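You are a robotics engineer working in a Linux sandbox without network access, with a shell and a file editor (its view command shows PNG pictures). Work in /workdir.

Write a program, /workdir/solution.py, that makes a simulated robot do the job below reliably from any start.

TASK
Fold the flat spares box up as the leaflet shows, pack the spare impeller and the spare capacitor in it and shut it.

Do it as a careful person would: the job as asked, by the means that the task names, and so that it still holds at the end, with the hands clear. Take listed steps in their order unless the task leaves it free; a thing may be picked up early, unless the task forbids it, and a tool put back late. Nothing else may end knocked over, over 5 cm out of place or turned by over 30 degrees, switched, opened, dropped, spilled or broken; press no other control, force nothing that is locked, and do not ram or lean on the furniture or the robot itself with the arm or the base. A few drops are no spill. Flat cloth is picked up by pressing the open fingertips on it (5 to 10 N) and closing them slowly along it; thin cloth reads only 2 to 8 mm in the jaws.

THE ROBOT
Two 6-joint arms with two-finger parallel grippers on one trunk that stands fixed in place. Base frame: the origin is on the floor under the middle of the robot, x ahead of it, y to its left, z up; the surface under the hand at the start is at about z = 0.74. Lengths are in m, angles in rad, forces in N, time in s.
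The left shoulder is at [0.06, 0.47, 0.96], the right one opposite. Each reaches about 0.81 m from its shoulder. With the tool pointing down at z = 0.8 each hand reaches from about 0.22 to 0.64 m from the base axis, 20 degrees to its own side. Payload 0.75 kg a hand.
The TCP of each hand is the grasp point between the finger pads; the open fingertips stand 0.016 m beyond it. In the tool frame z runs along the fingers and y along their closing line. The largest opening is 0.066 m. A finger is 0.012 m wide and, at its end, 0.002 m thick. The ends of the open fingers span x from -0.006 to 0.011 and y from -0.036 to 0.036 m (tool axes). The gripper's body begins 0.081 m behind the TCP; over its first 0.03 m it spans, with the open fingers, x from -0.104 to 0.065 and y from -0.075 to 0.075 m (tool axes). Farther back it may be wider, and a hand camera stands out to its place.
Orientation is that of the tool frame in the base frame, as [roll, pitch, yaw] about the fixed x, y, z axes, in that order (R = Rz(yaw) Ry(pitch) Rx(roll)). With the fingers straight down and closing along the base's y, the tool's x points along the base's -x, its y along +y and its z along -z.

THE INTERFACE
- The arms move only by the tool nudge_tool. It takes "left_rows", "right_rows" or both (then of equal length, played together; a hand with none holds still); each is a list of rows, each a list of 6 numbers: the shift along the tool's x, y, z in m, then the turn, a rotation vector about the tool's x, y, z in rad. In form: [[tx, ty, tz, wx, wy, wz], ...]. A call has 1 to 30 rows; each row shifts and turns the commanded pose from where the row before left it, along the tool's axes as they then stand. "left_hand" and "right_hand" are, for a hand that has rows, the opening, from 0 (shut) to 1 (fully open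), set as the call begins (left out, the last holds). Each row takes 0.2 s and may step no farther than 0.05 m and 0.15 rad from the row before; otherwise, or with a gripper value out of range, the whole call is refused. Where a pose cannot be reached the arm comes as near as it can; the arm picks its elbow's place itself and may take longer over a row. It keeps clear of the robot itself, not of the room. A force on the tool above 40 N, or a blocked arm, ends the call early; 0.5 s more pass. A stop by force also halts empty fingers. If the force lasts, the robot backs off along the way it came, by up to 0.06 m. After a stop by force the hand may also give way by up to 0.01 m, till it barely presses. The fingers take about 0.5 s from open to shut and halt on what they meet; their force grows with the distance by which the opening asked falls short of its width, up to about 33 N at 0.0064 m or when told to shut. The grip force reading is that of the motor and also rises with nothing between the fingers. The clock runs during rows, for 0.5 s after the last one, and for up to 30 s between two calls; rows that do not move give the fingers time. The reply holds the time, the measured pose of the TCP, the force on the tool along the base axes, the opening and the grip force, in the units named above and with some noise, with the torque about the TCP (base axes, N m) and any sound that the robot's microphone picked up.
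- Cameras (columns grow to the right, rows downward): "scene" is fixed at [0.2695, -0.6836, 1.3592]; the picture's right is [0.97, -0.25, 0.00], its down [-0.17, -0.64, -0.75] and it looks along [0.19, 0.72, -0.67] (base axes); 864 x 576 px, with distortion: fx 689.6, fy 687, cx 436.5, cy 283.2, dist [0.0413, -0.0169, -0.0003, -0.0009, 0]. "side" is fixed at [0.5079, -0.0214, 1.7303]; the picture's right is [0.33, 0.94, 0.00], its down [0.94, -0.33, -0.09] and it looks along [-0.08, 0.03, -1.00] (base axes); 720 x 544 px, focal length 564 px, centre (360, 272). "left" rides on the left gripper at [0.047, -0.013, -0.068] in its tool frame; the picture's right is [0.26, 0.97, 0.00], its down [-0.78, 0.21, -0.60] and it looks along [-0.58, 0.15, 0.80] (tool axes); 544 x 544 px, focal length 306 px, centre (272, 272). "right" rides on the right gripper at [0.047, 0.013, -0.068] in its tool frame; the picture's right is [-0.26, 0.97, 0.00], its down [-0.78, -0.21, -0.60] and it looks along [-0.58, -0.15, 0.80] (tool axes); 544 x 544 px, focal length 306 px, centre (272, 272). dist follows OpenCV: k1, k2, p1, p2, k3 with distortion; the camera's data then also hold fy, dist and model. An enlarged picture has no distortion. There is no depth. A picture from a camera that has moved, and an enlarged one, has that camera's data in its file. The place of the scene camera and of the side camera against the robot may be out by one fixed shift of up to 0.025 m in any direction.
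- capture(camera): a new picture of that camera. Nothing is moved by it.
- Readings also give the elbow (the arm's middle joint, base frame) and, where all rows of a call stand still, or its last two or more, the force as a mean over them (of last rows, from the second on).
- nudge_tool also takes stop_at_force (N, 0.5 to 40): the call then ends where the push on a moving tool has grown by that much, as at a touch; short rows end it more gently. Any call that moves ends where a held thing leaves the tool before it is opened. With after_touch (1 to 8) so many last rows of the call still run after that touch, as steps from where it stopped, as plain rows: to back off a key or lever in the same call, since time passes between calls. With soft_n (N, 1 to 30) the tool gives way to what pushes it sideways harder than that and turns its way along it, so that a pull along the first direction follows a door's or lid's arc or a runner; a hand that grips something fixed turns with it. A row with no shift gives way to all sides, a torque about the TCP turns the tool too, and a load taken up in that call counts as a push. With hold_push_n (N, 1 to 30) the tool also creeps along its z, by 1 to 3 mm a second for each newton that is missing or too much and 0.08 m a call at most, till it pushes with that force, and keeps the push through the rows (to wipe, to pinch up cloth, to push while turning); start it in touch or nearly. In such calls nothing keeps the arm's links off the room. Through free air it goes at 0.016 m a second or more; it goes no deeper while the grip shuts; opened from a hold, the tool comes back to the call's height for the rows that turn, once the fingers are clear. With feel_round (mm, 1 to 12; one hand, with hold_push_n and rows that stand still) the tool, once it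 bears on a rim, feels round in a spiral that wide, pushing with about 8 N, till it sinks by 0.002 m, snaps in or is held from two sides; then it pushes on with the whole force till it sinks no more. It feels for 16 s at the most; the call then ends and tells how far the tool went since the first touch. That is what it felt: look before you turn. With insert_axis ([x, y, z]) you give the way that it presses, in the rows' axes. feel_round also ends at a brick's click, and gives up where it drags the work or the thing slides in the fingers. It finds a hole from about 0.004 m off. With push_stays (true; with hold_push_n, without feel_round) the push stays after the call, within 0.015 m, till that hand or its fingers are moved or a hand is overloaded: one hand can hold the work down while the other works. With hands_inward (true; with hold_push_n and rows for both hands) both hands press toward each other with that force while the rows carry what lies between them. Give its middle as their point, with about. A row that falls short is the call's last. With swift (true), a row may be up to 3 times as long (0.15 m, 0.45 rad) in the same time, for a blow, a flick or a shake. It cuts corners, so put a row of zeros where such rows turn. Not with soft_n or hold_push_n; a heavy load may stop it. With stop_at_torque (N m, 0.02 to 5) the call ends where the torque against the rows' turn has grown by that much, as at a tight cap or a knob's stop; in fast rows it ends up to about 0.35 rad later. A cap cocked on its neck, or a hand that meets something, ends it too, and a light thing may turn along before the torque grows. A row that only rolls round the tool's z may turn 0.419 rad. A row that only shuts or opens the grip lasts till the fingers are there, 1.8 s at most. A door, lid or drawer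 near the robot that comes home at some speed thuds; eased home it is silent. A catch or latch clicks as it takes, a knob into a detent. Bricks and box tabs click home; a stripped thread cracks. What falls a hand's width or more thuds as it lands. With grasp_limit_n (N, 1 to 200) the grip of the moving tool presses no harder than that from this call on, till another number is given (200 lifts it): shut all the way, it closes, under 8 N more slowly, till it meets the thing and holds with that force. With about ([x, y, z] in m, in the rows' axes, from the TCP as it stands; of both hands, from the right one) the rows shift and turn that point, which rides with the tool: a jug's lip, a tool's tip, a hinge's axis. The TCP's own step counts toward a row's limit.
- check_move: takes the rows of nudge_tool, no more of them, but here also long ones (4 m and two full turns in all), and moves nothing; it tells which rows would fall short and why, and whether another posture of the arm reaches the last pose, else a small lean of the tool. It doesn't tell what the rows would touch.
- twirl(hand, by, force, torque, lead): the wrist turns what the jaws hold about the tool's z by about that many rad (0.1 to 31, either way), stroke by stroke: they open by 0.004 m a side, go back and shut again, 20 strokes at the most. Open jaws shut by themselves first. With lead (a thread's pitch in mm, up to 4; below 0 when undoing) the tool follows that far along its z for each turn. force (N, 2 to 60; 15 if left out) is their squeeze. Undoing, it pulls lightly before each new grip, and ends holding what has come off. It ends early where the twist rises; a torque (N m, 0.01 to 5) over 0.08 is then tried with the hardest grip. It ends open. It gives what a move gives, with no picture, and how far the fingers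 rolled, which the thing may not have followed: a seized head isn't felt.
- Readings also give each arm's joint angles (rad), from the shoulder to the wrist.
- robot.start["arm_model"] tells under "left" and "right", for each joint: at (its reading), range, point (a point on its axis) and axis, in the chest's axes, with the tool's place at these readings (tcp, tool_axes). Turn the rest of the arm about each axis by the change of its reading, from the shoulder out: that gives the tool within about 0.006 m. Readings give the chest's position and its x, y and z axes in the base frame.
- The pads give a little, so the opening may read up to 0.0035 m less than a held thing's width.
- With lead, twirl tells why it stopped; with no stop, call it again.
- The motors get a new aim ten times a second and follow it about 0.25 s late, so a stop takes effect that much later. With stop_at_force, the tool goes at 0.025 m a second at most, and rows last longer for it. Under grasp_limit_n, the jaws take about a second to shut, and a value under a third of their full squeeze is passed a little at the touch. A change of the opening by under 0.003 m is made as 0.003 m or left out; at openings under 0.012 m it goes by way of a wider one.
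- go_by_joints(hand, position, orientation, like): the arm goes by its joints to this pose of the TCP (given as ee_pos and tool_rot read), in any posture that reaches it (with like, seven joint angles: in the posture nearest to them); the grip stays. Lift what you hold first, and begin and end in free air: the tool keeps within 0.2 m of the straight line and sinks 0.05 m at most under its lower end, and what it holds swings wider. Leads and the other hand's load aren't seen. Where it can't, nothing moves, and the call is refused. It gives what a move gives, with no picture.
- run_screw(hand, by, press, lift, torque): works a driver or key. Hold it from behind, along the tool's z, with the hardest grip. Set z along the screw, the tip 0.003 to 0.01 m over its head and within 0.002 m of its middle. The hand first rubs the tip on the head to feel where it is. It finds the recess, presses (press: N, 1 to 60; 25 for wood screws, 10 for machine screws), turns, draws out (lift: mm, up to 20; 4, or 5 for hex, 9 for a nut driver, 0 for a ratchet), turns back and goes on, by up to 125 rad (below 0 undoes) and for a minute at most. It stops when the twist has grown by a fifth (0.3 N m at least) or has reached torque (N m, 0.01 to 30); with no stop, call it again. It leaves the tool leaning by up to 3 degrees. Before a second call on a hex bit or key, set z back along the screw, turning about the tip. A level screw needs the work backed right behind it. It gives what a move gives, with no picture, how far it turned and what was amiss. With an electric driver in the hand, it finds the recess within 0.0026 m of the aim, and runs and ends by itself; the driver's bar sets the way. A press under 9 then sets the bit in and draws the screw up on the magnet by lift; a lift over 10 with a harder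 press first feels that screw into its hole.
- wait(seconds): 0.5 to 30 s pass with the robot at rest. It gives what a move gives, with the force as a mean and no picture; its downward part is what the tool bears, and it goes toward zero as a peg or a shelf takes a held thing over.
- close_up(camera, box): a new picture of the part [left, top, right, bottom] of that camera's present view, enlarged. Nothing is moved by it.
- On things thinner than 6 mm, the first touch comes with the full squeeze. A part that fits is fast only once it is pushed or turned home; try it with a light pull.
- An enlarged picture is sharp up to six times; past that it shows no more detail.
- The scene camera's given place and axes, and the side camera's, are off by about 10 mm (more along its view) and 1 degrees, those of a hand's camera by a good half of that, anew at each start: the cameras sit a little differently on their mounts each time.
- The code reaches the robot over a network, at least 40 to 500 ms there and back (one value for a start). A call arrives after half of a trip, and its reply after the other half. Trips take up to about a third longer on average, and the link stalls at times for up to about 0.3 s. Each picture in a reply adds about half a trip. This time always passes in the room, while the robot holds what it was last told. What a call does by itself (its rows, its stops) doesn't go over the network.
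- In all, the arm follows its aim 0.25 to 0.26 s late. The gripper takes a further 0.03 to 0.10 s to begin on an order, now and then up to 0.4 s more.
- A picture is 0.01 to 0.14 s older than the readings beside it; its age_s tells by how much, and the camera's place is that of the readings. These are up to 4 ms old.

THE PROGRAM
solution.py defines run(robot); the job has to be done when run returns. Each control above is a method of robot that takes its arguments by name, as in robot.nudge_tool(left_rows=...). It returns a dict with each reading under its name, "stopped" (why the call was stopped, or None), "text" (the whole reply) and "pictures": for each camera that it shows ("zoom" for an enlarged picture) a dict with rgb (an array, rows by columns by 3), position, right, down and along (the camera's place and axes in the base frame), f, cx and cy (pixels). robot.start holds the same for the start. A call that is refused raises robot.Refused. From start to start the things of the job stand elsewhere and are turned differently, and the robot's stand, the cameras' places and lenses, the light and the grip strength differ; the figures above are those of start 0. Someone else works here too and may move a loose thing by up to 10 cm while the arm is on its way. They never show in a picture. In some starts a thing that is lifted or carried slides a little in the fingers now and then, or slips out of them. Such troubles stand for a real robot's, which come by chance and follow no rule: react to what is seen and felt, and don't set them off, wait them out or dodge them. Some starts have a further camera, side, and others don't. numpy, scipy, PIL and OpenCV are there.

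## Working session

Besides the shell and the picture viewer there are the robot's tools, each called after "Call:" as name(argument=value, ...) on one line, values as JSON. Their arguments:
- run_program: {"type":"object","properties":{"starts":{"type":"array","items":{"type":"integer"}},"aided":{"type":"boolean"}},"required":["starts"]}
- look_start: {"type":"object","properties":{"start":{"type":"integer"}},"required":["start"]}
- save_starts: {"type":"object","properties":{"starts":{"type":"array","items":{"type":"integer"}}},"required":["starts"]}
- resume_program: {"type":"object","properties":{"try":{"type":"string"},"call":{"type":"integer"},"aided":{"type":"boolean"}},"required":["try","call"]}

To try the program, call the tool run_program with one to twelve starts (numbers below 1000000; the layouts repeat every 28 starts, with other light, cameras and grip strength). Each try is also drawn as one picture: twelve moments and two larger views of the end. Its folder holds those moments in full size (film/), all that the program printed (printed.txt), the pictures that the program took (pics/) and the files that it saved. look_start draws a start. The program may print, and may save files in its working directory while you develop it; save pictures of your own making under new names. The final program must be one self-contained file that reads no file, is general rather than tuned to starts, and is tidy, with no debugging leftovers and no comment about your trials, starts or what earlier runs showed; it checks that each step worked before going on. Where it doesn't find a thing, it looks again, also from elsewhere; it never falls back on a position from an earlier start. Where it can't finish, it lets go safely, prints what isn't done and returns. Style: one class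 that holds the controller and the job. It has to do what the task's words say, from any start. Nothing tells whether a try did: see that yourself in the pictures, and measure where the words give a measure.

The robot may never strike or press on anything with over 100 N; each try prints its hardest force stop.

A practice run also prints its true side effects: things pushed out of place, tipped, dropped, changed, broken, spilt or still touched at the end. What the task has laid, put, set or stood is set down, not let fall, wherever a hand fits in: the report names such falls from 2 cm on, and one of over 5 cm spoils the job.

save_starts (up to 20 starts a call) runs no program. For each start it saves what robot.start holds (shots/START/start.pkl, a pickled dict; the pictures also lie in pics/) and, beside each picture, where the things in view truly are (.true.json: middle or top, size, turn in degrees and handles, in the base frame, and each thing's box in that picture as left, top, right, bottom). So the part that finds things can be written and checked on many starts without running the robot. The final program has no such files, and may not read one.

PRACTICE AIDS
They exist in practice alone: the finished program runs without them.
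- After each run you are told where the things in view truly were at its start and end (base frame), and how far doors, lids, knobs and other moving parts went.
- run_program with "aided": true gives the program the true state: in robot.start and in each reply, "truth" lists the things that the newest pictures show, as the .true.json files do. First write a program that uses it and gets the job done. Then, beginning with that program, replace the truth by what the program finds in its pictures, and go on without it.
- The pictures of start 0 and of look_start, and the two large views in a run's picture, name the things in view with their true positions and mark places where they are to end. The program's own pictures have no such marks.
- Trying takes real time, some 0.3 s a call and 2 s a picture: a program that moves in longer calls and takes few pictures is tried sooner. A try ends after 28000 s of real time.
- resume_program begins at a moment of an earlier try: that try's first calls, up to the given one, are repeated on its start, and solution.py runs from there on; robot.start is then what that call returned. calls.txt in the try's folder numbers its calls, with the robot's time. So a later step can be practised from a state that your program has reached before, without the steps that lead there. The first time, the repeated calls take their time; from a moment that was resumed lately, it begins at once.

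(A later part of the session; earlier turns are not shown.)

```bash
cd /workdir/new; cat f4_tray.py
```

```text
    # ------------------------------------------------------------------ folding the tray

    def place_blank(self, x, y, tolerance):
        """Drag the blank, with a fingertip of each hand on it, to where both hands reach all of it."""
        spots = {self.front: np.array([0., -100., CARD]), self.rear: np.array([0., 200., CARD])}
        tools = {self.front: down(180, -20), self.rear: down(0, -20)}
        for tries in range(9):
            shift, angle = self.way_to(x, y)
            if max(np.linalg.norm(shift), 3 * abs(angle)) < tolerance + tries:
                return
            self.tip = {hand: self.fingertip(x=TIP_X[1]) for hand in HANDS}
            self.approach({hand: (spots[hand] + 70 * Z, tools[hand]) for hand in HANDS}, {hand: OPEN for hand in HANDS})
            shift, angle = self.way_to(x, y)
            self.move({hand: [(spots[hand] + 11 * Z, tools[hand])] for hand in HANDS}, {hand: 0 for hand in HANDS})
            self.move({hand: [(spots[hand], None, -10 * Z)] for hand in HANDS}, step=4)
            ways = {hand: [shift * k + turn(Z, angle * k) @ spots[hand] for k in (.25, .5, .75, 1)] for hand in HANDS}
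            self.move({hand: [(place, None, 7 * unit(way[-1] - spots[hand]) - 14 * Z) for place in way]
                       for hand, way in ways.items()}, step=8)
            self.move({hand: [(way[-1] + 6 * Z, None, (0, 0, 0)), (way[-1] + 70 * Z,)] for hand, way in ways.items()},
                      {hand: 0 for hand in HANDS})
            self.expect(shift, angle)
            self.locate()
        raise RuntimeError('the blank could not be slid into reach')

    def grip_ear_edges(self, side, lean, gap):
        """Take a flat back ear by its long edges: one fingertip outside it, the other in the slit beside it."""
        hand, out, upright = self.rear, side * X, down(0, lean)

        def at(outside, z, roll=8., force=None):
            return out * (EAR_EDGE + outside) + (0, 100, z), turn(side * Y, roll) @ upright, force

        self.tip[hand] = self.fingertip(side * gap / 2, TIP_X[1])
        self.approach({hand: at(6, 70)[:2]}, {hand: gap})
        self.go(hand, at(6, 20))
        self.go(hand, at(6, 8), at(6, 0, force=-2 * Z), step=4)
        z = self.place(hand)[2]
        self.go(hand, at(5, z + .4, force=(0, 0, 0)), at(-3, z + .4), at(-5, z - .5), step=2)
        outside = self.place(hand) @ out - EAR_EDGE
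        self.go(hand, at(outside - 1, z, 8, -2 * out - 3 * Z),
                *[at(outside - 2, z, roll, -2 * out - 8.5 * Z) for roll in (6, 4, 2, 0, -1)], stay=2)
        if self.place(hand)[2] < z + 2.5:
            self.go(hand, at(outside - 1, z, 0, -8.5 * Z), gap=0, stay=3)
            if 37 < self.gap(hand) < 43:
                self.tip[hand] = self.fingertip(-side * 21., TIP_X[1])
                return True
        self.rise(hand, 70, gap=52)
        self.locate()
        return False

    def start_side(self, side, lean, gap, place, next_place):
        """Crease a side wall by its ear far enough to get a finger under it, and slide the blank on."""
        hand = self.rear
        for attempt in self.tries(('side', side), 15, 12):
            self.place_blank(*place, 14)
            if not self.grip_ear_edges(side, lean, gap + (0, -.4, .4, -.8)[attempt % 4]):
                continue
            tip, rotation = self.aim(hand)
            hinge = np.array([tip[0] - 3.9 * side, 0, CARD / 2])
            if self.go(hand, *[(hinge + turn(-side * Y, a) @ (tip + 2 * Z - hinge) + Z * min(a, 10) / 5,
                                turn(-side * Y, a) @ (rotation if a < 3 else down(0, -10)), (0, 0, 0))
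                               for a in np.linspace(0, 52, 11)], stay=1):
                self.carry(hand, *next_place)
            tip = self.aim(hand)[0]
            self.go(hand, (), (tip + 8 * Z,), (tip + (-5 * side, 0, 30),), (tip + (-5 * side, 0, 70),), gap=52)
            self.angles['side', side] = 22.
            self.locate({('side', side): 10.})

    def overfold(self, hand, hinge, out, upright, width, angle, rolling=0.):
        """Push a raised flap over to this angle and hold it there: it springs back by two fifths."""
        self.tip[hand] = self.fingertip(round(upright[:, 1] @ out) * OPEN / 2, TIP_X[int(upright[2, 0] > 0 or rolling > 0)])
        size = width / 47.5

        def at(outside, z, roll=0.):
            return hinge + out * outside * size + Z * z * size, turn(np.cross(out, Z), roll * rolling) @ upright

        def missing():
            offset = self.place(hand) - hinge
            return offset[2] - CARD + offset @ out * np.tan(np.radians(180 - angle))

        outside = hinge + out * (width + 6)
        self.swing({hand: (outside + 85 * Z, upright)}, {hand: OPEN})
        self.go(hand, (outside + 30 * Z,), (outside + 6 * Z,))
        self.go(hand, at(44, 6), at(39, 14), at(32, 22, 2), at(23, 28, 4), at(12, 30, 6), at(0, 30, 8),
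                at(-22, 31, 10), at(-31, 27, 10), at(-35, 21, 10), at(-38, 18, 10), step=6, stay=1)
        for _ in range(7):
            if missing() < .5:
                break
            self.go(hand, (None, None, self.force[hand] - Z * min(1 + 2 * missing(), 24 - self.push(hand)[2], 7)), stay=6)
        self.call('wait', seconds=4)
        self.go(hand, (*at(-30, 28, 8), (0, 0, 0)), at(-22, 36, 4), at(-5, 55), (hinge + 80 * Z,), step=12)

    def fold_side(self, side):
        """Fold a side wall, whose crease has been started, right over onto the bottom, so that it stays upright."""
        wall, ears = ('side', side), (('front ear', side), ('back ear', side))
        for more in self.tries(wall, 83, 4):
            self.overfold(self.rear, np.array([side * SIDE_X, 55, 0]), side * X, down(0, -20),
                          SIDE_EDGE - SIDE_X, 158 + 2 * more, rolling=1.)
            self.angles.update({wall: 91., **dict.fromkeys(ears, -28.)})
            self.locate({wall: 6., **dict.fromkeys(ears, 10.)}, {wall: 20., **dict.fromkeys(ears, 0.)})

    def fold_sides(self):
        if not self.angles:
            self.place_blank(395, -10, 8)
        self.start_side(FAR, -22, 42., (392, -10), (428, -10))
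        self.start_side(NEAR, -10, 42.5, (426, -10), (372, -18))
        self.place_blank(378, -15, 24)
        self.park(self.rear)
        self.hold_down(self.front, (0, -50), down(0, 30), 20)
        self.locate()
        for side in (NEAR, FAR):
            self.fold_side(side)
        self.rise(self.front)
        self.locate({name: 6. for name in self.angles})

    def fold_ear(self, hand, name, side, end):
        """Pinch an ear from above and twist it well past square. end is -1 at the front and 1 at the back."""
        hinge = np.array([side * SIDE_X, end * EAR_Y, 35.])
        self.tip[hand] = self.fingertip()

        def at(angle, upright, above=0.):
            twist = turn(Z, side * end * angle)
            return hinge + twist @ Y * end * 36 + above * Z, twist @ upright

        def roll_needed(upright):
            first = last = self.solve(hand, *at(start, upright))
            for angle in range(0, 161, 20):
                last = self.solve(hand, *at(angle, upright), last)
            return max(abs(first[5]), abs(last[5]))

        start = max(self.angles.get(name, 0.), -21.)
        upright = min((down(0), down(180)), key=roll_needed)
        while start < -10 and abs(self.solve(hand, *at(start, upright))[5]) > 2.93:
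            start += 2
        self.swing({hand: at(start, upright, 50)}, {hand: 48})
        self.go(hand, at(start, upright))
        self.go(hand, gap=0, stay=3)
        done = self.holds_card(hand) and self.go(hand, *[at(a, upright) for a in np.linspace(start, 160, 24)[1:]], stay=1)
        if done:
            self.call('wait', seconds=2.5)
            done = self.holds_card(hand) and self.go(hand, *[at(a, upright) for a in np.linspace(160, 92, 10)[1:]])
        place = self.aim(hand)[0]
        self.go(hand, (), (place + 3 * Z,), (place + 25 * Z,), (place + 55 * Z,), gap=26)
        self.angles[name] = 89. if done else start + 30
        self.locate({name: 6. if done else 30.})

    def fold_ears(self, hand, end):
        for side in (NEAR, FAR):
            name = ('front ear' if end < 0 else 'back ear', side)
            for _ in self.tries(name, 78, 4):
                self.fold_ear(hand, name, side, end)

    def fold_front_ears(self):
        self.hold_down(self.rear, (0, 170), down(0, -15), 8)
        self.fold_ears(self.front, -1)
        self.rise(self.rear)
        self.locate()

    def raise_front(self):
        """Lift the blank by a side wall, slide a finger under the front wall's edge and crease that wall upward."""
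        hand, holder = self.front, self.rear
        self.tip[holder], self.tip[hand] = self.fingertip(), self.fingertip(-28.)
        wall, upright = np.array([-SIDE_X, 40., 28.]), down(0, -20)
        under, fork = np.array([0., -156., 14.]), turn(X, 52) @ down(90)
        self.approach({holder: (wall + 55 * Z, upright), hand: (under + (0, -50, 25), fork)}, {holder: 44, hand: 56})
        self.go(holder, (wall, upright))
        self.go(holder, gap=0, stay=3)
        lifted = self.holds_card(holder) and self.move(
            {holder: [(wall + (18, 0, 62), turn(Y, 18) @ upright)], hand: [(under - 45 * Y, fork)]}, step=10)
        if not (lifted and self.go(hand, (under,), step=10) and self.holds_card(holder)):
            self.go(hand, (under + (0, -50, 25),))
            self.rise(holder, 60, gap=44)
            self.locate()
            return
        self.go(holder, (wall, upright), step=10)
        self.go(holder, (), (wall + 5 * Z,), (wall + 60 * Z,), (wall + (60, 30, 80),), gap=40)
        self.hold_down(holder, (0, 30), down(180, 38), 14, look=False)

        def at(angle, radius=76.):
            return np.array([0, FRONT_Y - 1.5, CARD / 2]) + turn(X, -angle) @ Y * -radius, fork

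        self.go(hand, *[at(a) for a in (20, 30, 40, 50)], *[at(a, 72) for a in (60, 70, 80, 90, 96)], step=8, stay=1)
        self.call('wait', seconds=5)
        self.go(hand, *[at(a, 72) for a in (80, 65, 50)], (at(50, 72)[0] - 40 * fork[:, 2],))
        self.angles.update(front=51., top=0., inner=0.)
        self.locate({'front': 6., 'top': 3., 'inner': 3.}, {'front': 0.})
        if self.angles['front'] <= 30:
            self.rise(holder)

    def roll_inner_wall(self):
        """Roll the inner wall over the ears with one finger, till both walls lie between the jaws."""
        hand, gap = self.front, 50.
        self.tip[hand] = self.fingertip(gap / 2 + 1)

        def at(front, top, inner, radius, tilt, force=None):
            rotation, shift = fold({'front': front, 'top': top, 'inner': inner})['inner']
            return rotation @ (0, INNER_Y - radius, 0) + shift, turn(X, tilt) @ down(90), force

        self.go(hand, ((0, -175, 95), turn(X, 45) @ down(90)), ((0, -175, 70),), gap=gap)
        self.go(hand, *[at(f, 0, 0, 24, 45) for f in (48, 62, 76, 88)], step=8)
        self.go(hand, at(90, 12, 4, 24, 42, 7 * Y), at(90, 30, 4, 25, 40, 7 * Y - 3 * Z), at(90, 50, 4, 26, 36, 4 * Y - 5 * Z),
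                at(89, 70, 4, 30, 32, Y - 6 * Z), at(89, 90, 4, 34, 26, -6 * Z), step=4)
        self.go(hand, at(89, 92, 20, 36, 18, -2 * Y - 6 * Z), at(89, 92, 40, 37, 8, -4 * Y - 4 * Z),
                at(89, 92, 52, 39, 2, -4 * Y - 3 * Z), step=4)
        self.tip[hand] = self.fingertip(18.)
        self.go(hand, at(89, 92, 60, 38.5, 0, -4 * Y - Z), at(89, 92, 67, 38, 0, -4 * Y), gap=34, step=3)

    def gather_walls(self):
        """Catch walls that have sprung back: one finger stands the front wall up, the other folds the inner wall down."""
        hand = self.front
        for y, z, tilt, gap in ((-150, 90, 45, 50), (-130, 24, 45, 50), (-77, 24, 45, 50), (-77, 24, 14, 46),
                                (-77, 24, 3, 39), (-77, 19, 0, 33), (-78, 15, 0, 26)):
            self.tip[hand] = self.fingertip(-gap / 2)
            self.go(hand, ((0, y, z), turn(X, tilt) @ down(90)), gap=gap, step=7)

    def squeeze_walls(self):
        """Pinch the two walls together; easing the jaws between tries frees the tabs, which scrape the bottom."""
        hand, gap = self.front, self.gap(self.front)
        for _ in range(16):
            self.go(hand, ((0, FRONT_Y - 1 + gap / 2, 12.5), None, 2 * Z), gap=0, stay=7)
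            gap = self.gap(hand)
            if not 9.5 < gap < 30:
                break
            self.go(hand, gap=gap + 7, stay=1)
        return 6 < gap <= 9.5

    def seat_tabs(self):
        """Slide the jaws lightly down the squeezed walls, which drags the tabs into their slots with a click."""
        hand = self.front
        self.tip[hand] = self.fingertip()
        self.go(hand, ((0, -67.5, 12.5), None, (0, 0, 0)), gap=0, step=5, stay=2)
        self.rise(self.rear)
        self.park(self.rear)
        for _ in range(4):
            if 'click' in self.sounds or not self.squeeze_walls():
                break
            place = self.aim(hand)[0]
            self.go(hand, (None, None, -4 * Z), stay=2)
            self.go(hand, gap=0, stay=4, grasp_limit_n=3)
            self.go(hand, (place - 3 * Z, None, -6 * Z), step=1, stay=3)
            self.go(hand, (), (), (place + 2 * Z, None, (0, 0, 0)), gap=15, grasp_limit_n=200)
        self.expect((self.place(hand) - (0, WALL_Y, 0)) * Y, 0)
        self.go(hand, ((0, -80, 15), None, (0, 0, 0)), (), ((0, -80, 80),), gap=OPEN, step=12)
        self.angles.update(front=89.5, top=82., inner=98.)
        self.locate(otherwise=FRONT_SPRUNG)

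    def press_tabs_home(self):
        hand, top = self.front, np.array([0, WALL_Y, WALL_TOP])
        self.tip[hand] = self.fingertip()
        self.approach({hand: (top + 40 * Z, down(180))}, {hand: OPEN})
        self.go(hand, (top + 9 * Z,))
        self.go(hand, (top, None, -3 * Z), step=3)
        self.go(hand, (None, None, -14 * Z), stay=4)
        self.go(hand, (None, None, -24 * Z), stay=4)
        self.rise(hand, 40)
        self.angles.update(top=89.6, inner=89.6)

    def fold_front_wall(self):
        """A wall whose tabs are jammed beside their slots looks the same as one that has caught, so listen for the click."""
        for _ in self.tries('front', 30, 5):
            self.raise_front()
            self.sounds = ''
        for _ in range(4):
            if not self.is_busy(self.rear):
                self.hold_down(self.rear, (0, 30), down(180, 38), 14)
            (self.roll_inner_wall if self.angles['top'] < 20 else self.gather_walls)()
            self.seat_tabs()
            if self.angles['front'] > 80:
                self.press_tabs_home()
                if 'click' in self.sounds:
                    return
        raise RuntimeError('the tabs would not catch in their slots')
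```

```bash
cd /workdir; sed -n 135,246p runs/087_start31/log.txt | cut -c1-200
```

```text
place_blank:14 r 11,-100,3 e3,-2,0 F-10,-8,17 g0.0/16 | 
place_blank:16 l 25,203,74 e0,1,1 F0,1,-6 g0.0/16 | 
place_blank:16 r 10,-98,74 e2,-1,1 F0,-1,-5 g0.0/17 | 
  see place_blank:19 219 ok 70/84 36/36 253/256 215/219 moved 3,-1 err 4,-3 0.8  |  @391,-8,742 2 0 rel -4,3
  see approach:4 224 ok 77/110 38/38 240/249 248/257 moved -1,-1 err 4,-4 0.8  |  @391,-8,742 2 0 rel -4,4
grip_ear_ed:9 l 149,102,20 e0,2,0 F1,-1,2 g42.3/0 | 
grip_ear_ed:10 l 149,101,1 e1,1,1 F-5,4,8 g41.6/0 | 
grip_ear_ed:12 l 138,100,1 e0,0,0 F17,-10,-4 g42.3/0 |  @390,-8,742 2 0 rel -5,4
grip_ear_ed:14 l 135,99,5 e-1,-1,3 F12,-6,2 g42.8/1 | rear+=5 @387,-9,741 2 0 rel -8,3
rise:3 l 134,100,73 e-2,0,1 F-2,1,-5 g51.7/0 | rear+=1 @383,-10,741 2 0 rel -12,2
  see grip_ear_ed:22 233 ok 81/83 38/38 210/214 235/242 moved -8,-1 err 4,-3 0.0  |  @383,-10,741 2 0 rel -3,3
  see approach:4 238 ok 74/107 38/38 209/212 247/258 moved 0,0 err 4,-3 0.0  | 
grip_ear_ed:9 l 148,100,20 e-1,0,0 F2,-1,3 g41.6/0 | 
grip_ear_ed:10 l 148,101,1 e0,1,1 F-8,7,8 g40.5/0 | 
grip_ear_ed:12 l 138,99,1 e1,-1,1 F16,-9,-4 g41.6/0 |  @382,-10,741 2 0 rel -4,3
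grip_ear_ed:14 l 135,100,4 e-1,0,3 F12,-7,3 g41.9/0 | rear+=5 @379,-10,741 3 0 rel -7,3
rise:3 l 134,98,73 e-2,-2,2 F0,0,-5 g52.0/0 | rear+=0 @376,-11,741 3 0 rel -11,3
  see grip_ear_ed:22 247 ok 79/82 39/39 193/197 229/233 moved -7,-1 err 4,-3 0.1  |  @376,-11,741 3 0 rel -3,3
  see approach:4 252 ok 73/106 41/41 188/195 238/245 moved 0,0 err 4,-4 0.1  |  @376,-11,741 3 0 rel -4,4
grip_ear_ed:9 l 147,99,20 e-2,-1,0 F2,-2,2 g41.9/0 | 
grip_ear_ed:10 l 147,100,1 e-2,0,1 F-14,11,11 g40.5/0 | 
grip_ear_ed:12 l 137,99,2 e0,-1,1 F14,-9,-4 g42.1/0 |  @374,-12,741 3 0 rel -6,3
grip_ear_ed:14 l 134,100,5 e-1,0,3 F11,-7,4 g42.3/1 | rear+=5 @371,-12,741 4 0 rel -9,3
rise:3 l 133,98,73 e-2,-2,2 F0,0,-6 g52.2/0 | rear+=1 @368,-13,742 4 0 rel -12,2
  see grip_ear_ed:22 261 ok 80/82 38/38 182/189 226/232 moved -9,-2 err 3,-3 0.2  |  @368,-13,742 4 0 rel -3,3
  see approach:4 266 ok 151/159 118/118 251/258 228/229 moved 1,1 err 4,-2 0.2  |  @368,-13,742 4 0 rel -4,3
place_blank:11 l -2,198,15 e-2,-2,1 F1,-2,2 g0.0/15 | 
place_blank:11 r -1,-101,13 e-1,-1,-1 F2,1,3 g0.0/16 | 
place_blank:12 l -4,200,4 e-4,0,1 F-6,8,18 g0.0/16 |  @368,-13,741 4 0 rel -4,3
place_blank:12 r -3,-102,3 e-3,-2,0 F-9,-10,19 g0.0/15 | 
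place_blank:14 l 32,203,4 e-2,-1,1 F-15,7,19 g0.0/16 |  @390,-9,742 2 0 rel 19,5
place_blank:14 r 16,-99,3 e2,-3,0 F-10,-6,15 g0.0/15 | 
place_blank:16 l 35,204,74 e1,0,2 F-2,1,-6 g0.0/15 |  @391,-9,742 2 0 rel 20,5
place_blank:16 r 15,-97,76 e1,-1,3 F3,1,-5 g0.0/16 | 
  see place_blank:19 274 ok 74/89 38/38 250/253 215/222 moved 3,-1 err 4,-2 0.7  |  @391,-9,742 2 0 rel -4,2
  see approach:4 279 ok 74/102 37/37 241/246 251/260 moved -1,-1 err 4,-3 0.7  |  @391,-9,742 2 0 rel -4,3
grip_ear_ed:9 l 149,99,19 e0,-1,-1 F4,-2,3 g41.4/0 | 
grip_ear_ed:10 l 149,100,1 e1,0,1 F-1,3,10 g39.8/0 | 
grip_ear_ed:12 l 137,99,1 e0,-1,1 F17,-10,-6 g41.4/0 |  @389,-9,742 2 0 rel -6,3
grip_ear_ed:14 l 135,100,5 e-1,0,4 F11,-5,5 g41.9/2 | rear+=4 @386,-9,741 2 0 rel -9,3
rise:3 l 134,98,73 e-1,-2,1 F-2,1,-5 g52.0/0 | rear+=1 @383,-10,741 3 0 rel -12,2
  see grip_ear_ed:22 288 ok 84/87 38/38 209/212 238/243 moved -8,-1 err 4,-4 0.5  |  @383,-10,741 3 0 rel -3,4
  see approach:4 293 ok 75/107 38/38 203/211 248/256 moved 0,0 err 4,-4 0.6  | 
grip_ear_ed:9 l 147,99,18 e-2,-1,-2 F1,0,2 g41.9/0 | 
grip_ear_ed:10 l 147,100,1 e-1,0,1 F-16,12,11 g40.7/0 | 
grip_ear_ed:12 l 136,99,2 e-1,-1,1 F15,-9,-6 g42.1/0 |  @380,-11,741 3 0 rel -6,3
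grip_ear_ed:14 l 133,100,5 e-1,0,3 F11,-4,4 g42.3/1 | rear+=4 @377,-11,741 4 0 rel -9,3
rise:3 l 132,96,70 e-2,-4,-1 F-1,0,-5 g52.2/0 | rear+=1 @373,-12,742 4 0 rel -14,2
  see grip_ear_ed:22 302 ok 81/83 39/39 190/193 227/232 moved -10,-2 err 4,-4 0.5  |  @373,-12,742 4 0 rel -3,4
  see approach:4 307 ok 147/156 119/119 248/255 225/227 moved 1,1 err 4,-3 0.4  |  @373,-12,742 4 0 rel -4,3
place_blank:11 l -3,199,15 e-3,-1,1 F1,-1,4 g0.0/17 | 
place_blank:11 r -3,-100,14 e-3,0,0 F0,-1,3 g0.0/15 | 
place_blank:12 l -4,202,4 e-4,2,1 F-8,8,20 g0.0/17 |  @373,-12,741 4 0 rel -4,3
place_blank:12 r -4,-102,3 e-4,-2,0 F-3,-5,19 g0.0/16 | 
place_blank:14 l 24,202,4 e-3,-1,1 F-14,6,17 g0.0/17 |  @390,-9,742 2 0 rel 13,5
place_blank:14 r 10,-99,3 e1,-3,0 F-10,-9,15 g0.0/15 | 
place_blank:16 l 25,203,73 e-2,0,0 F-3,0,-6 g0.0/17 |  @391,-9,742 2 0 rel 14,5
place_blank:16 r 9,-97,73 e0,-1,0 F-1,0,-5 g0.0/15 | 
  see place_blank:19 315 ok 72/87 35/35 251/256 215/221 moved 3,-1 err 4,-2 0.6  |  @391,-9,742 2 0 rel -4,3
  see approach:4 320 ok 75/108 37/37 240/249 250/257 moved -1,-1 err 3,-3 0.6  |  @391,-9,742 2 0 rel -3,3
grip_ear_ed:9 l 146,100,17 e-2,0,-3 F-2,3,2 g41.4/0 | 
grip_ear_ed:10 l 147,99,1 e-2,-1,1 F-17,12,10 g40.0/0 | 
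grip_ear_ed:12 l 137,98,1 e-1,-2,1 F16,-10,-5 g41.4/0 |  @388,-9,742 2 0 rel -6,3
grip_ear_ed:14 l 131,100,2 e-3,0,1 F11,-6,2 g41.4/0 |  @383,-10,741 3 0 rel -11,2
grip_ear_ed:17 l 131,99,1 e-4,-1,0 F-14,9,12 g39.8/21 | side+=13 @382,-10,742 3 0 rel -12,3
start_side:9 l 90,98,9 e-1,-2,2 F2,-2,3 g39.8/21 | rear+=8 side+=63 @385,-9,743 2 1 rel -9,3
carry:3 l 126,95,9 e-2,-4,1 F-5,4,5 g39.8/21 | rear+=10 @416,-4,743 -2 1 rel 22,8
start_side:14 l 84,100,77 e-3,0,-1 F5,-5,-6 g51.7/0 | rear+=-0 side+=32 @415,-4,741 -1 0 rel -13,6
  see start_side:16 332 ok 70/83 40/40 218/220 219/245 moved -10,3 err 3,-3 0.7 side+=31(32) |  @415,-4,741 -1 0 rel -3,3
  see approach:4 337 ok 105/108 39/40 233/237 209/211 moved 1,2 err 4,-1 0.7  |  @415,-4,741 -1 0 rel -4,1
grip_ear_ed:9 l -150,97,21 e-2,-3,1 F2,-2,5 g42.8/0 | 
grip_ear_ed:10 l -151,98,1 e-2,-2,1 F-2,3,13 g43.0/1 | 
grip_ear_ed:12 l -139,97,2 e-2,-3,2 F-6,8,2 g43.0/0 |  @416,-4,742 -2 0 rel -3,1
grip_ear_ed:14 l -138,98,2 e-1,-2,1 F-8,9,13 g42.1/0 |  @417,-4,742 -2 0 rel -2,1
grip_ear_ed:17 l -138,98,2 e0,-2,0 F8,-8,0 g40.5/21 |  @419,-3,742 -1 0 rel 0,2
start_side:9 l -94,97,8 e-1,-3,0 F-12,9,5 g40.5/21 | side-=50 @419,-6,744 -3 1 rel 0,-1
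carry:3 l -142,80,7 e0,-3,0 F10,-8,-6 g40.5/21 |  @374,-19,744 0 1 rel -44,-15
start_side:14 l -89,98,76 e-2,-2,-1 F10,-9,-4 g52.4/0 | side-=24 @375,-19,742 0 0 rel 3,-1
  see start_side:16 349 ok 101/105 31/32 173/174 183/211 moved 6,-2 err 3,-1 0.4 side-=24(24) |  @375,-19,742 0 0 rel -3,1
  see approach:4 355 ok 261/261 62/63 230/235 234/249 moved 2,0 err 5,-1 0.5  |  @375,-19,742 0 0 rel -5,1
hold_down:4 r -2,-49,13 e-2,1,1 F-5,-4,4 g65.8/0 | 
hold_down:5 r -1,-49,4 e-1,1,1 F-4,-5,11 g65.8/0 |  @375,-19,741 0 0 rel -5,1
press:6 r -1,-49,3 e-1,1,0 F-7,-7,20 g65.8/0 |  @375,-18,741 0 0 rel -5,2
press:6 r -1,-49,3 e-1,1,0 F-5,-2,20 g65.8/0 |  @376,-18,741 0 0 rel -4,2
press:6 r -1,-49,3 e-1,1,0 F-9,-8,23 g65.8/0 | 
  see fold_sides:8 364 ok 242/243 0/0 247/249 243/250 moved 1,1 err 5,-1 0.4  |  @376,-18,741 0 0 rel -5,1
overfold:13 l -150,51,86 e0,-4,1 F-4,7,2 g66.0/0 | 
overfold:14 l -152,51,7 e-2,-4,1 F2,-1,3 g66.0/0 | 
overfold:15 l -71,49,24 e-13,-6,6 F-17,12,11 g66.0/0 | rear-=-13 side-=141 ear-=-13 @377,-18,741 0 0 rel -4,1
overfold:20 l -70,49,22 e-11,-6,4 F-10,4,12 g66.0/0 | rear-=-23 side-=145 ear-=-23
overfold:20 l -69,49,21 e-10,-6,3 F-7,2,17 g66.0/0 | rear-=-32 side-=148 ear-=-32
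overfold:20 l -67,49,17 e-8,-6,-1 F-3,-3,16 g66.0/0 | rear-=-59 side-=155 ear-=-59
overfold:20 l -66,49,17 e-8,-6,-1 F-8,1,20 g65.8/0 | rear-=-64 ear-=-64
overfold:20 l -66,49,16 e-8,-6,-2 F-7,0,24 g65.8/0 | 
overfold:20 l -66,49,16 e-8,-6,-2 F-7,0,24 g65.8/0 | rear-=-65 side-=157 ear-=-65
overfold:20 l -66,49,16 e-7,-6,-2 F-6,0,24 g65.8/0 | 
overfold:22 l -100,54,78 e-4,-1,-2 F3,-2,-5 g66.0/0 | rear-=-37 side-=94 ear-=-37
  see fold_side:7 380 ok 72/79 2/2 213/220 233/254 moved 1,0 err 5,-1 0.6 side-=93(94) ear-=-37(-37) rear-=-37(-37) |  @377,-18,741 0 0 rel -5,1
  see fold_side:7 380 ok 33/67 0/0 158/199 183/253 moved 0,-1 err 4,-2 0.5 side-=34(94) ear-=1(-37) rear-=10(-37) |  @377,-18,741 0 0 rel -4,2
overfold:13 l 148,53,85 e-2,-2,0 F-16,12,0 g66.0/0 |  @377,-18,741 0 0 rel -5,1
overfold:14 l 149,54,8 e-1,-1,2 F1,0,3 g66.0/0 |  @378,-18,741 0 0 rel -4,1
overfold:15 l 69,55,28 e10,0,10 F8,-1,10 g66.0/0 | rear+=-7 side+=139 ear+=-7 @377,-18,741 0 0 rel -5,1
overfold:20 l 67,55,26 e8,0,8 F5,1,11 g66.0/0 | rear+=-20 side+=144 ear+=-20
overfold:20 l 65,55,24 e7,0,6 F7,-3,16 g66.0/0 | rear+=-30 side+=147 ear+=-30
overfold:20 l 62,55,17 e3,0,-1 F7,-4,15 g66.0/0 | rear+=-70 side+=159 ear+=-70
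overfold:22 l 95,53,82 e-1,-2,2 F-1,0,-5 g66.0/0 | rear+=-40 side+=94 ear+=-40
  see fold_side:7 392 ok 79/105 2/2 247/258 219/233 moved -1,-1 err 4,-2 0.4 side+=95(94) ear+=-40(-40) rear+=-40(-40) |  @377,-18,741 0 0 rel -4,2
  see fold_side:7 392 FAIL 25/93 2/2 183/248 169/208 moved 0,0 err 5,-1 0.6 side+=20(94) ear+=0(-40) rear+=0(-40) |  @377,-18,741 0 0 rel -5,1
rise:3 r -1,-50,83 e0,0,0 F0,-1,-5 g65.8/0 |  @377,-18,741 0 0 rel -4,2
  see fold_sides:12 397 ok 82/110 96/96 224/232 194/215 moved 0,0 err 4,-2 0.4 side+=95(94) side-=94(94) ear-=-37(-37) rear-=-38(-37) ear+=-39(-40) rear+=-40(-40) | 
DONE fold_sides 560 cpu 14
MARK fold_sides 397
```

```bash
cd /workdir; for d in runs/087_start*; do echo $d; grep -n "grip_ear_ed:14\|grip_ear_ed:17\|grip_ear_ed:10" $d/log.txt | cut -c1-140; done | head -150
```

```text
runs/087_start29
86:grip_ear_ed:10 l 148,103,0 e0,3,0 F-21,13,9 g41.1/0 | 
88:grip_ear_ed:14 l 136,100,0 e-1,0,1 F14,-8,2 g42.2/0 |  @394,-5,741 -1 0 rel -6,2
89:grip_ear_ed:17 l 136,100,-1 e-1,0,0 F-15,8,12 g40.3/25 |  @395,-6,742 -1 0 rel -5,1
96:grip_ear_ed:10 l -150,102,1 e-2,2,1 F-1,4,14 g42.5/1 | 
98:grip_ear_ed:14 l -136,103,2 e1,3,0 F-9,11,12 g41.8/0 |  @429,-7,742 2 0 rel 5,4
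99:grip_ear_ed:17 l -136,102,1 e2,2,0 F6,-8,-1 g40.5/25 |  @431,-6,742 3 0 rel 7,5
runs/087_start30
68:grip_ear_ed:10 l 150,102,1 e2,2,1 F-19,13,12 g40.8/0 | 
70:grip_ear_ed:14 l 139,102,1 e1,2,0 F11,-6,3 g41.8/0 | 
71:grip_ear_ed:17 l 139,101,1 e0,1,0 F-11,7,11 g40.0/33 |  @392,-10,742 1 0 rel -6,0
78:grip_ear_ed:10 l -148,102,1 e0,2,1 F-2,4,11 g42.0/0 | 
80:grip_ear_ed:14 l -134,100,1 e2,0,0 F-7,9,12 g41.8/0 |  @429,-14,742 1 0 rel 4,0
81:grip_ear_ed:17 l -134,101,1 e2,1,0 F7,-8,1 g40.3/33 |  @429,-13,742 1 0 rel 4,1
runs/087_start31
66:grip_ear_ed:10 l 149,102,1 e1,2,1 F-10,9,11 g40.7/0 | 
68:grip_ear_ed:14 l 136,102,2 e-1,2,1 F12,-7,3 g41.9/0 |  @387,-9,742 4 0 rel -8,3
69:grip_ear_ed:17 l 136,101,1 e-1,1,0 F-14,9,14 g40.5/21 |  @386,-10,742 4 0 rel -9,2
86:grip_ear_ed:10 l 149,102,1 e1,2,1 F-10,8,9 g40.3/0 | 
88:grip_ear_ed:14 l 137,100,5 e0,0,3 F10,-5,4 g41.9/1 | rear+=4 side+=15 @390,-11,742 3 0 rel -7,3
93:grip_ear_ed:10 l 148,102,1 e0,2,1 F-8,7,9 g40.7/0 | 
95:grip_ear_ed:14 l 137,101,4 e0,1,3 F11,-6,3 g42.3/1 | rear+=6 @383,-12,742 3 0 rel -7,3
100:grip_ear_ed:10 l 149,101,1 e1,1,1 F-4,4,10 g40.0/0 | 
102:grip_ear_ed:14 l 137,100,5 e0,0,3 F10,-6,4 g41.6/1 | rear+=5 @376,-13,742 4 0 rel -7,3
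117:grip_ear_ed:10 l 148,102,1 e0,2,1 F-13,10,9 g41.2/0 | 
119:grip_ear_ed:14 l 136,100,5 e0,0,3 F11,-4,3 g42.3/1 | rear+=5 @385,-8,741 2 0 rel -8,3
124:grip_ear_ed:10 l 148,101,1 e0,1,1 F-16,13,10 g40.3/0 | 
126:grip_ear_ed:14 l 136,100,5 e1,0,4 F10,-5,4 g41.9/1 | rear+=5 @378,-10,741 3 0 rel -8,3
141:grip_ear_ed:10 l 149,101,1 e1,1,1 F-5,4,8 g41.6/0 | 
143:grip_ear_ed:14 l 135,99,5 e-1,-1,3 F12,-6,2 g42.8/1 | rear+=5 @387,-9,741 2 0 rel -8,3
148:grip_ear_ed:10 l 148,101,1 e0,1,1 F-8,7,8 g40.5/0 | 
150:grip_ear_ed:14 l 135,100,4 e-1,0,3 F12,-7,3 g41.9/0 | rear+=5 @379,-10,741 3 0 rel -7,3
155:grip_ear_ed:10 l 147,100,1 e-2,0,1 F-14,11,11 g40.5/0 | 
157:grip_ear_ed:14 l 134,100,5 e-1,0,3 F11,-7,4 g42.3/1 | rear+=5 @371,-12,741 4 0 rel -9,3
172:grip_ear_ed:10 l 149,100,1 e1,0,1 F-1,3,10 g39.8/0 | 
174:grip_ear_ed:14 l 135,100,5 e-1,0,4 F11,-5,5 g41.9/2 | rear+=4 @386,-9,741 2 0 rel -9,3
179:grip_ear_ed:10 l 147,100,1 e-1,0,1 F-16,12,11 g40.7/0 | 
181:grip_ear_ed:14 l 133,100,5 e-1,0,3 F11,-4,4 g42.3/1 | rear+=4 @377,-11,741 4 0 rel -9,3
196:grip_ear_ed:10 l 147,99,1 e-2,-1,1 F-17,12,10 g40.0/0 | 
198:grip_ear_ed:14 l 131,100,2 e-3,0,1 F11,-6,2 g41.4/0 |  @383,-10,741 3 0 rel -11,2
199:grip_ear_ed:17 l 131,99,1 e-4,-1,0 F-14,9,12 g39.8/21 | side+=13 @382,-10,742 3 0 rel -12,3
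206:grip_ear_ed:10 l -151,98,1 e-2,-2,1 F-2,3,13 g43.0/1 | 
208:grip_ear_ed:14 l -138,98,2 e-1,-2,1 F-8,9,13 g42.1/0 |  @417,-4,742 -2 0 rel -2,1
209:grip_ear_ed:17 l -138,98,2 e0,-2,0 F8,-8,0 g40.5/21 |  @419,-3,742 -1 0 rel 0,2
runs/087_start33
79:grip_ear_ed:10 l 151,102,0 e2,2,0 F-17,10,7 g41.3/0 | 
81:grip_ear_ed:14 l 134,100,1 e-2,0,0 F13,-7,3 g41.6/0 |  @393,-8,742 -2 0 rel -8,-1
82:grip_ear_ed:17 l 135,100,0 e-3,0,0 F-16,7,12 g40.2/32 |  @393,-7,742 -3 0 rel -8,0
89:grip_ear_ed:10 l -150,102,1 e-2,2,1 F0,1,17 g42.4/0 | 
91:grip_ear_ed:14 l -134,101,2 e1,1,0 F-7,9,12 g41.8/0 |  @432,-10,742 1 0 rel 5,0
92:grip_ear_ed:17 l -135,101,1 e1,1,-1 F4,-5,0 g40.2/33 |  @431,-10,742 2 0 rel 4,0
runs/087_start34
68:grip_ear_ed:10 r 151,99,6 e3,-1,6 F-20,11,5 g41.5/0 | 
70:grip_ear_ed:14 r 135,102,3 e-1,2,-3 F16,-9,0 g41.5/0 |  @400,14,741 -177 0 rel 1,-2
71:grip_ear_ed:17 r 133,101,2 e-5,1,-4 F-15,8,9 g0.0/14 |  @407,13,741 -176 0 rel 8,-1
86:grip_ear_ed:10 r 149,103,0 e1,3,0 F-12,7,7 g41.1/0 | 
88:grip_ear_ed:14 r 137,100,1 e0,0,1 F14,-9,2 g41.8/0 |  @393,13,742 -177 0 rel -2,-4
89:grip_ear_ed:17 r 137,100,0 e-2,0,0 F-15,8,14 g40.1/27 |  @392,12,742 -177 0 rel -3,-3
96:grip_ear_ed:10 r -149,103,0 e-1,3,0 F-3,5,12 g42.5/1 | 
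98:grip_ear_ed:14 r -135,101,0 e0,1,0 F-8,8,12 g41.8/0 |  @432,14,742 -180 0 rel 8,-4
99:grip_ear_ed:17 r -135,100,0 e1,0,0 F7,-9,1 g40.5/26 |  @433,14,742 180 0 rel 9,-4
runs/087_start35
56:grip_ear_ed:10 l 148,104,1 e0,4,1 F-18,14,11 g40.5/0 | 
58:grip_ear_ed:14 l 138,102,2 e1,2,1 F11,-6,3 g41.6/0 |  @390,-16,742 2 0 rel -9,-2
59:grip_ear_ed:17 l 138,102,1 e-1,2,0 F-10,7,14 g40.1/32 |  @389,-16,742 2 0 rel -10,-2
66:grip_ear_ed:10 l -148,103,1 e1,3,1 F-2,4,11 g42.0/0 | 
68:grip_ear_ed:14 l -136,102,1 e1,2,0 F-7,7,12 g41.8/0 |  @422,-15,742 1 0 rel -1,-3
69:grip_ear_ed:17 l -136,102,1 e2,2,0 F6,-9,1 g40.3/33 | 
runs/087_start36
68:grip_ear_ed:10 l 151,102,1 e2,2,1 F-19,13,10 g41.2/0 | 
70:grip_ear_ed:14 l 138,101,2 e0,1,1 F11,-5,3 g40.5/18 |  @399,-8,741 0 0 rel 2,0
71:grip_ear_ed:17 l 139,100,1 e0,0,0 F-15,9,13 g40.5/18 |  @400,-9,742 0 0 rel 3,0
78:grip_ear_ed:10 l 149,100,1 e1,0,1 F-16,10,9 g40.7/0 | 
80:grip_ear_ed:14 l 137,102,2 e0,2,1 F14,-8,0 g41.4/0 |  @398,-9,742 2 0 rel 0,0
81:grip_ear_ed:17 l 136,101,1 e-2,1,0 F-15,10,13 g40.5/21 |  @397,-8,742 2 0 rel -1,1
88:grip_ear_ed:10 l -150,101,1 e-1,1,1 F0,3,19 g42.8/1 | 
90:grip_ear_ed:14 l -138,100,1 e-1,0,0 F-9,9,14 g41.6/0 |  @429,-11,742 1 0 rel 7,1
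91:grip_ear_ed:17 l -138,100,1 e0,0,0 F7,-9,0 g40.5/22 |  @430,-10,742 1 0 rel 8,2
runs/087_start38
66:grip_ear_ed:10 l 149,102,2 e1,2,2 F-19,13,9 g41.6/0 | 
68:grip_ear_ed:14 l 134,101,2 e-2,1,-1 F13,-6,2 g42.4/0 |  @396,-5,742 2 0 rel -6,6
69:grip_ear_ed:17 l 134,101,2 e-2,1,-1 F-15,9,10 g40.2/33 |  @396,-6,742 2 0 rel -6,5
76:grip_ear_ed:10 l -149,102,-1 e-1,2,-1 F1,0,11 g42.2/0 | 
78:grip_ear_ed:14 l -134,102,0 e2,2,1 F-6,8,12 g41.9/0 |  @428,-10,742 3 0 rel 7,5
79:grip_ear_ed:17 l -134,102,-1 e3,2,0 F7,-8,1 g40.3/33 |  @429,-8,742 3 0 rel 8,7
```

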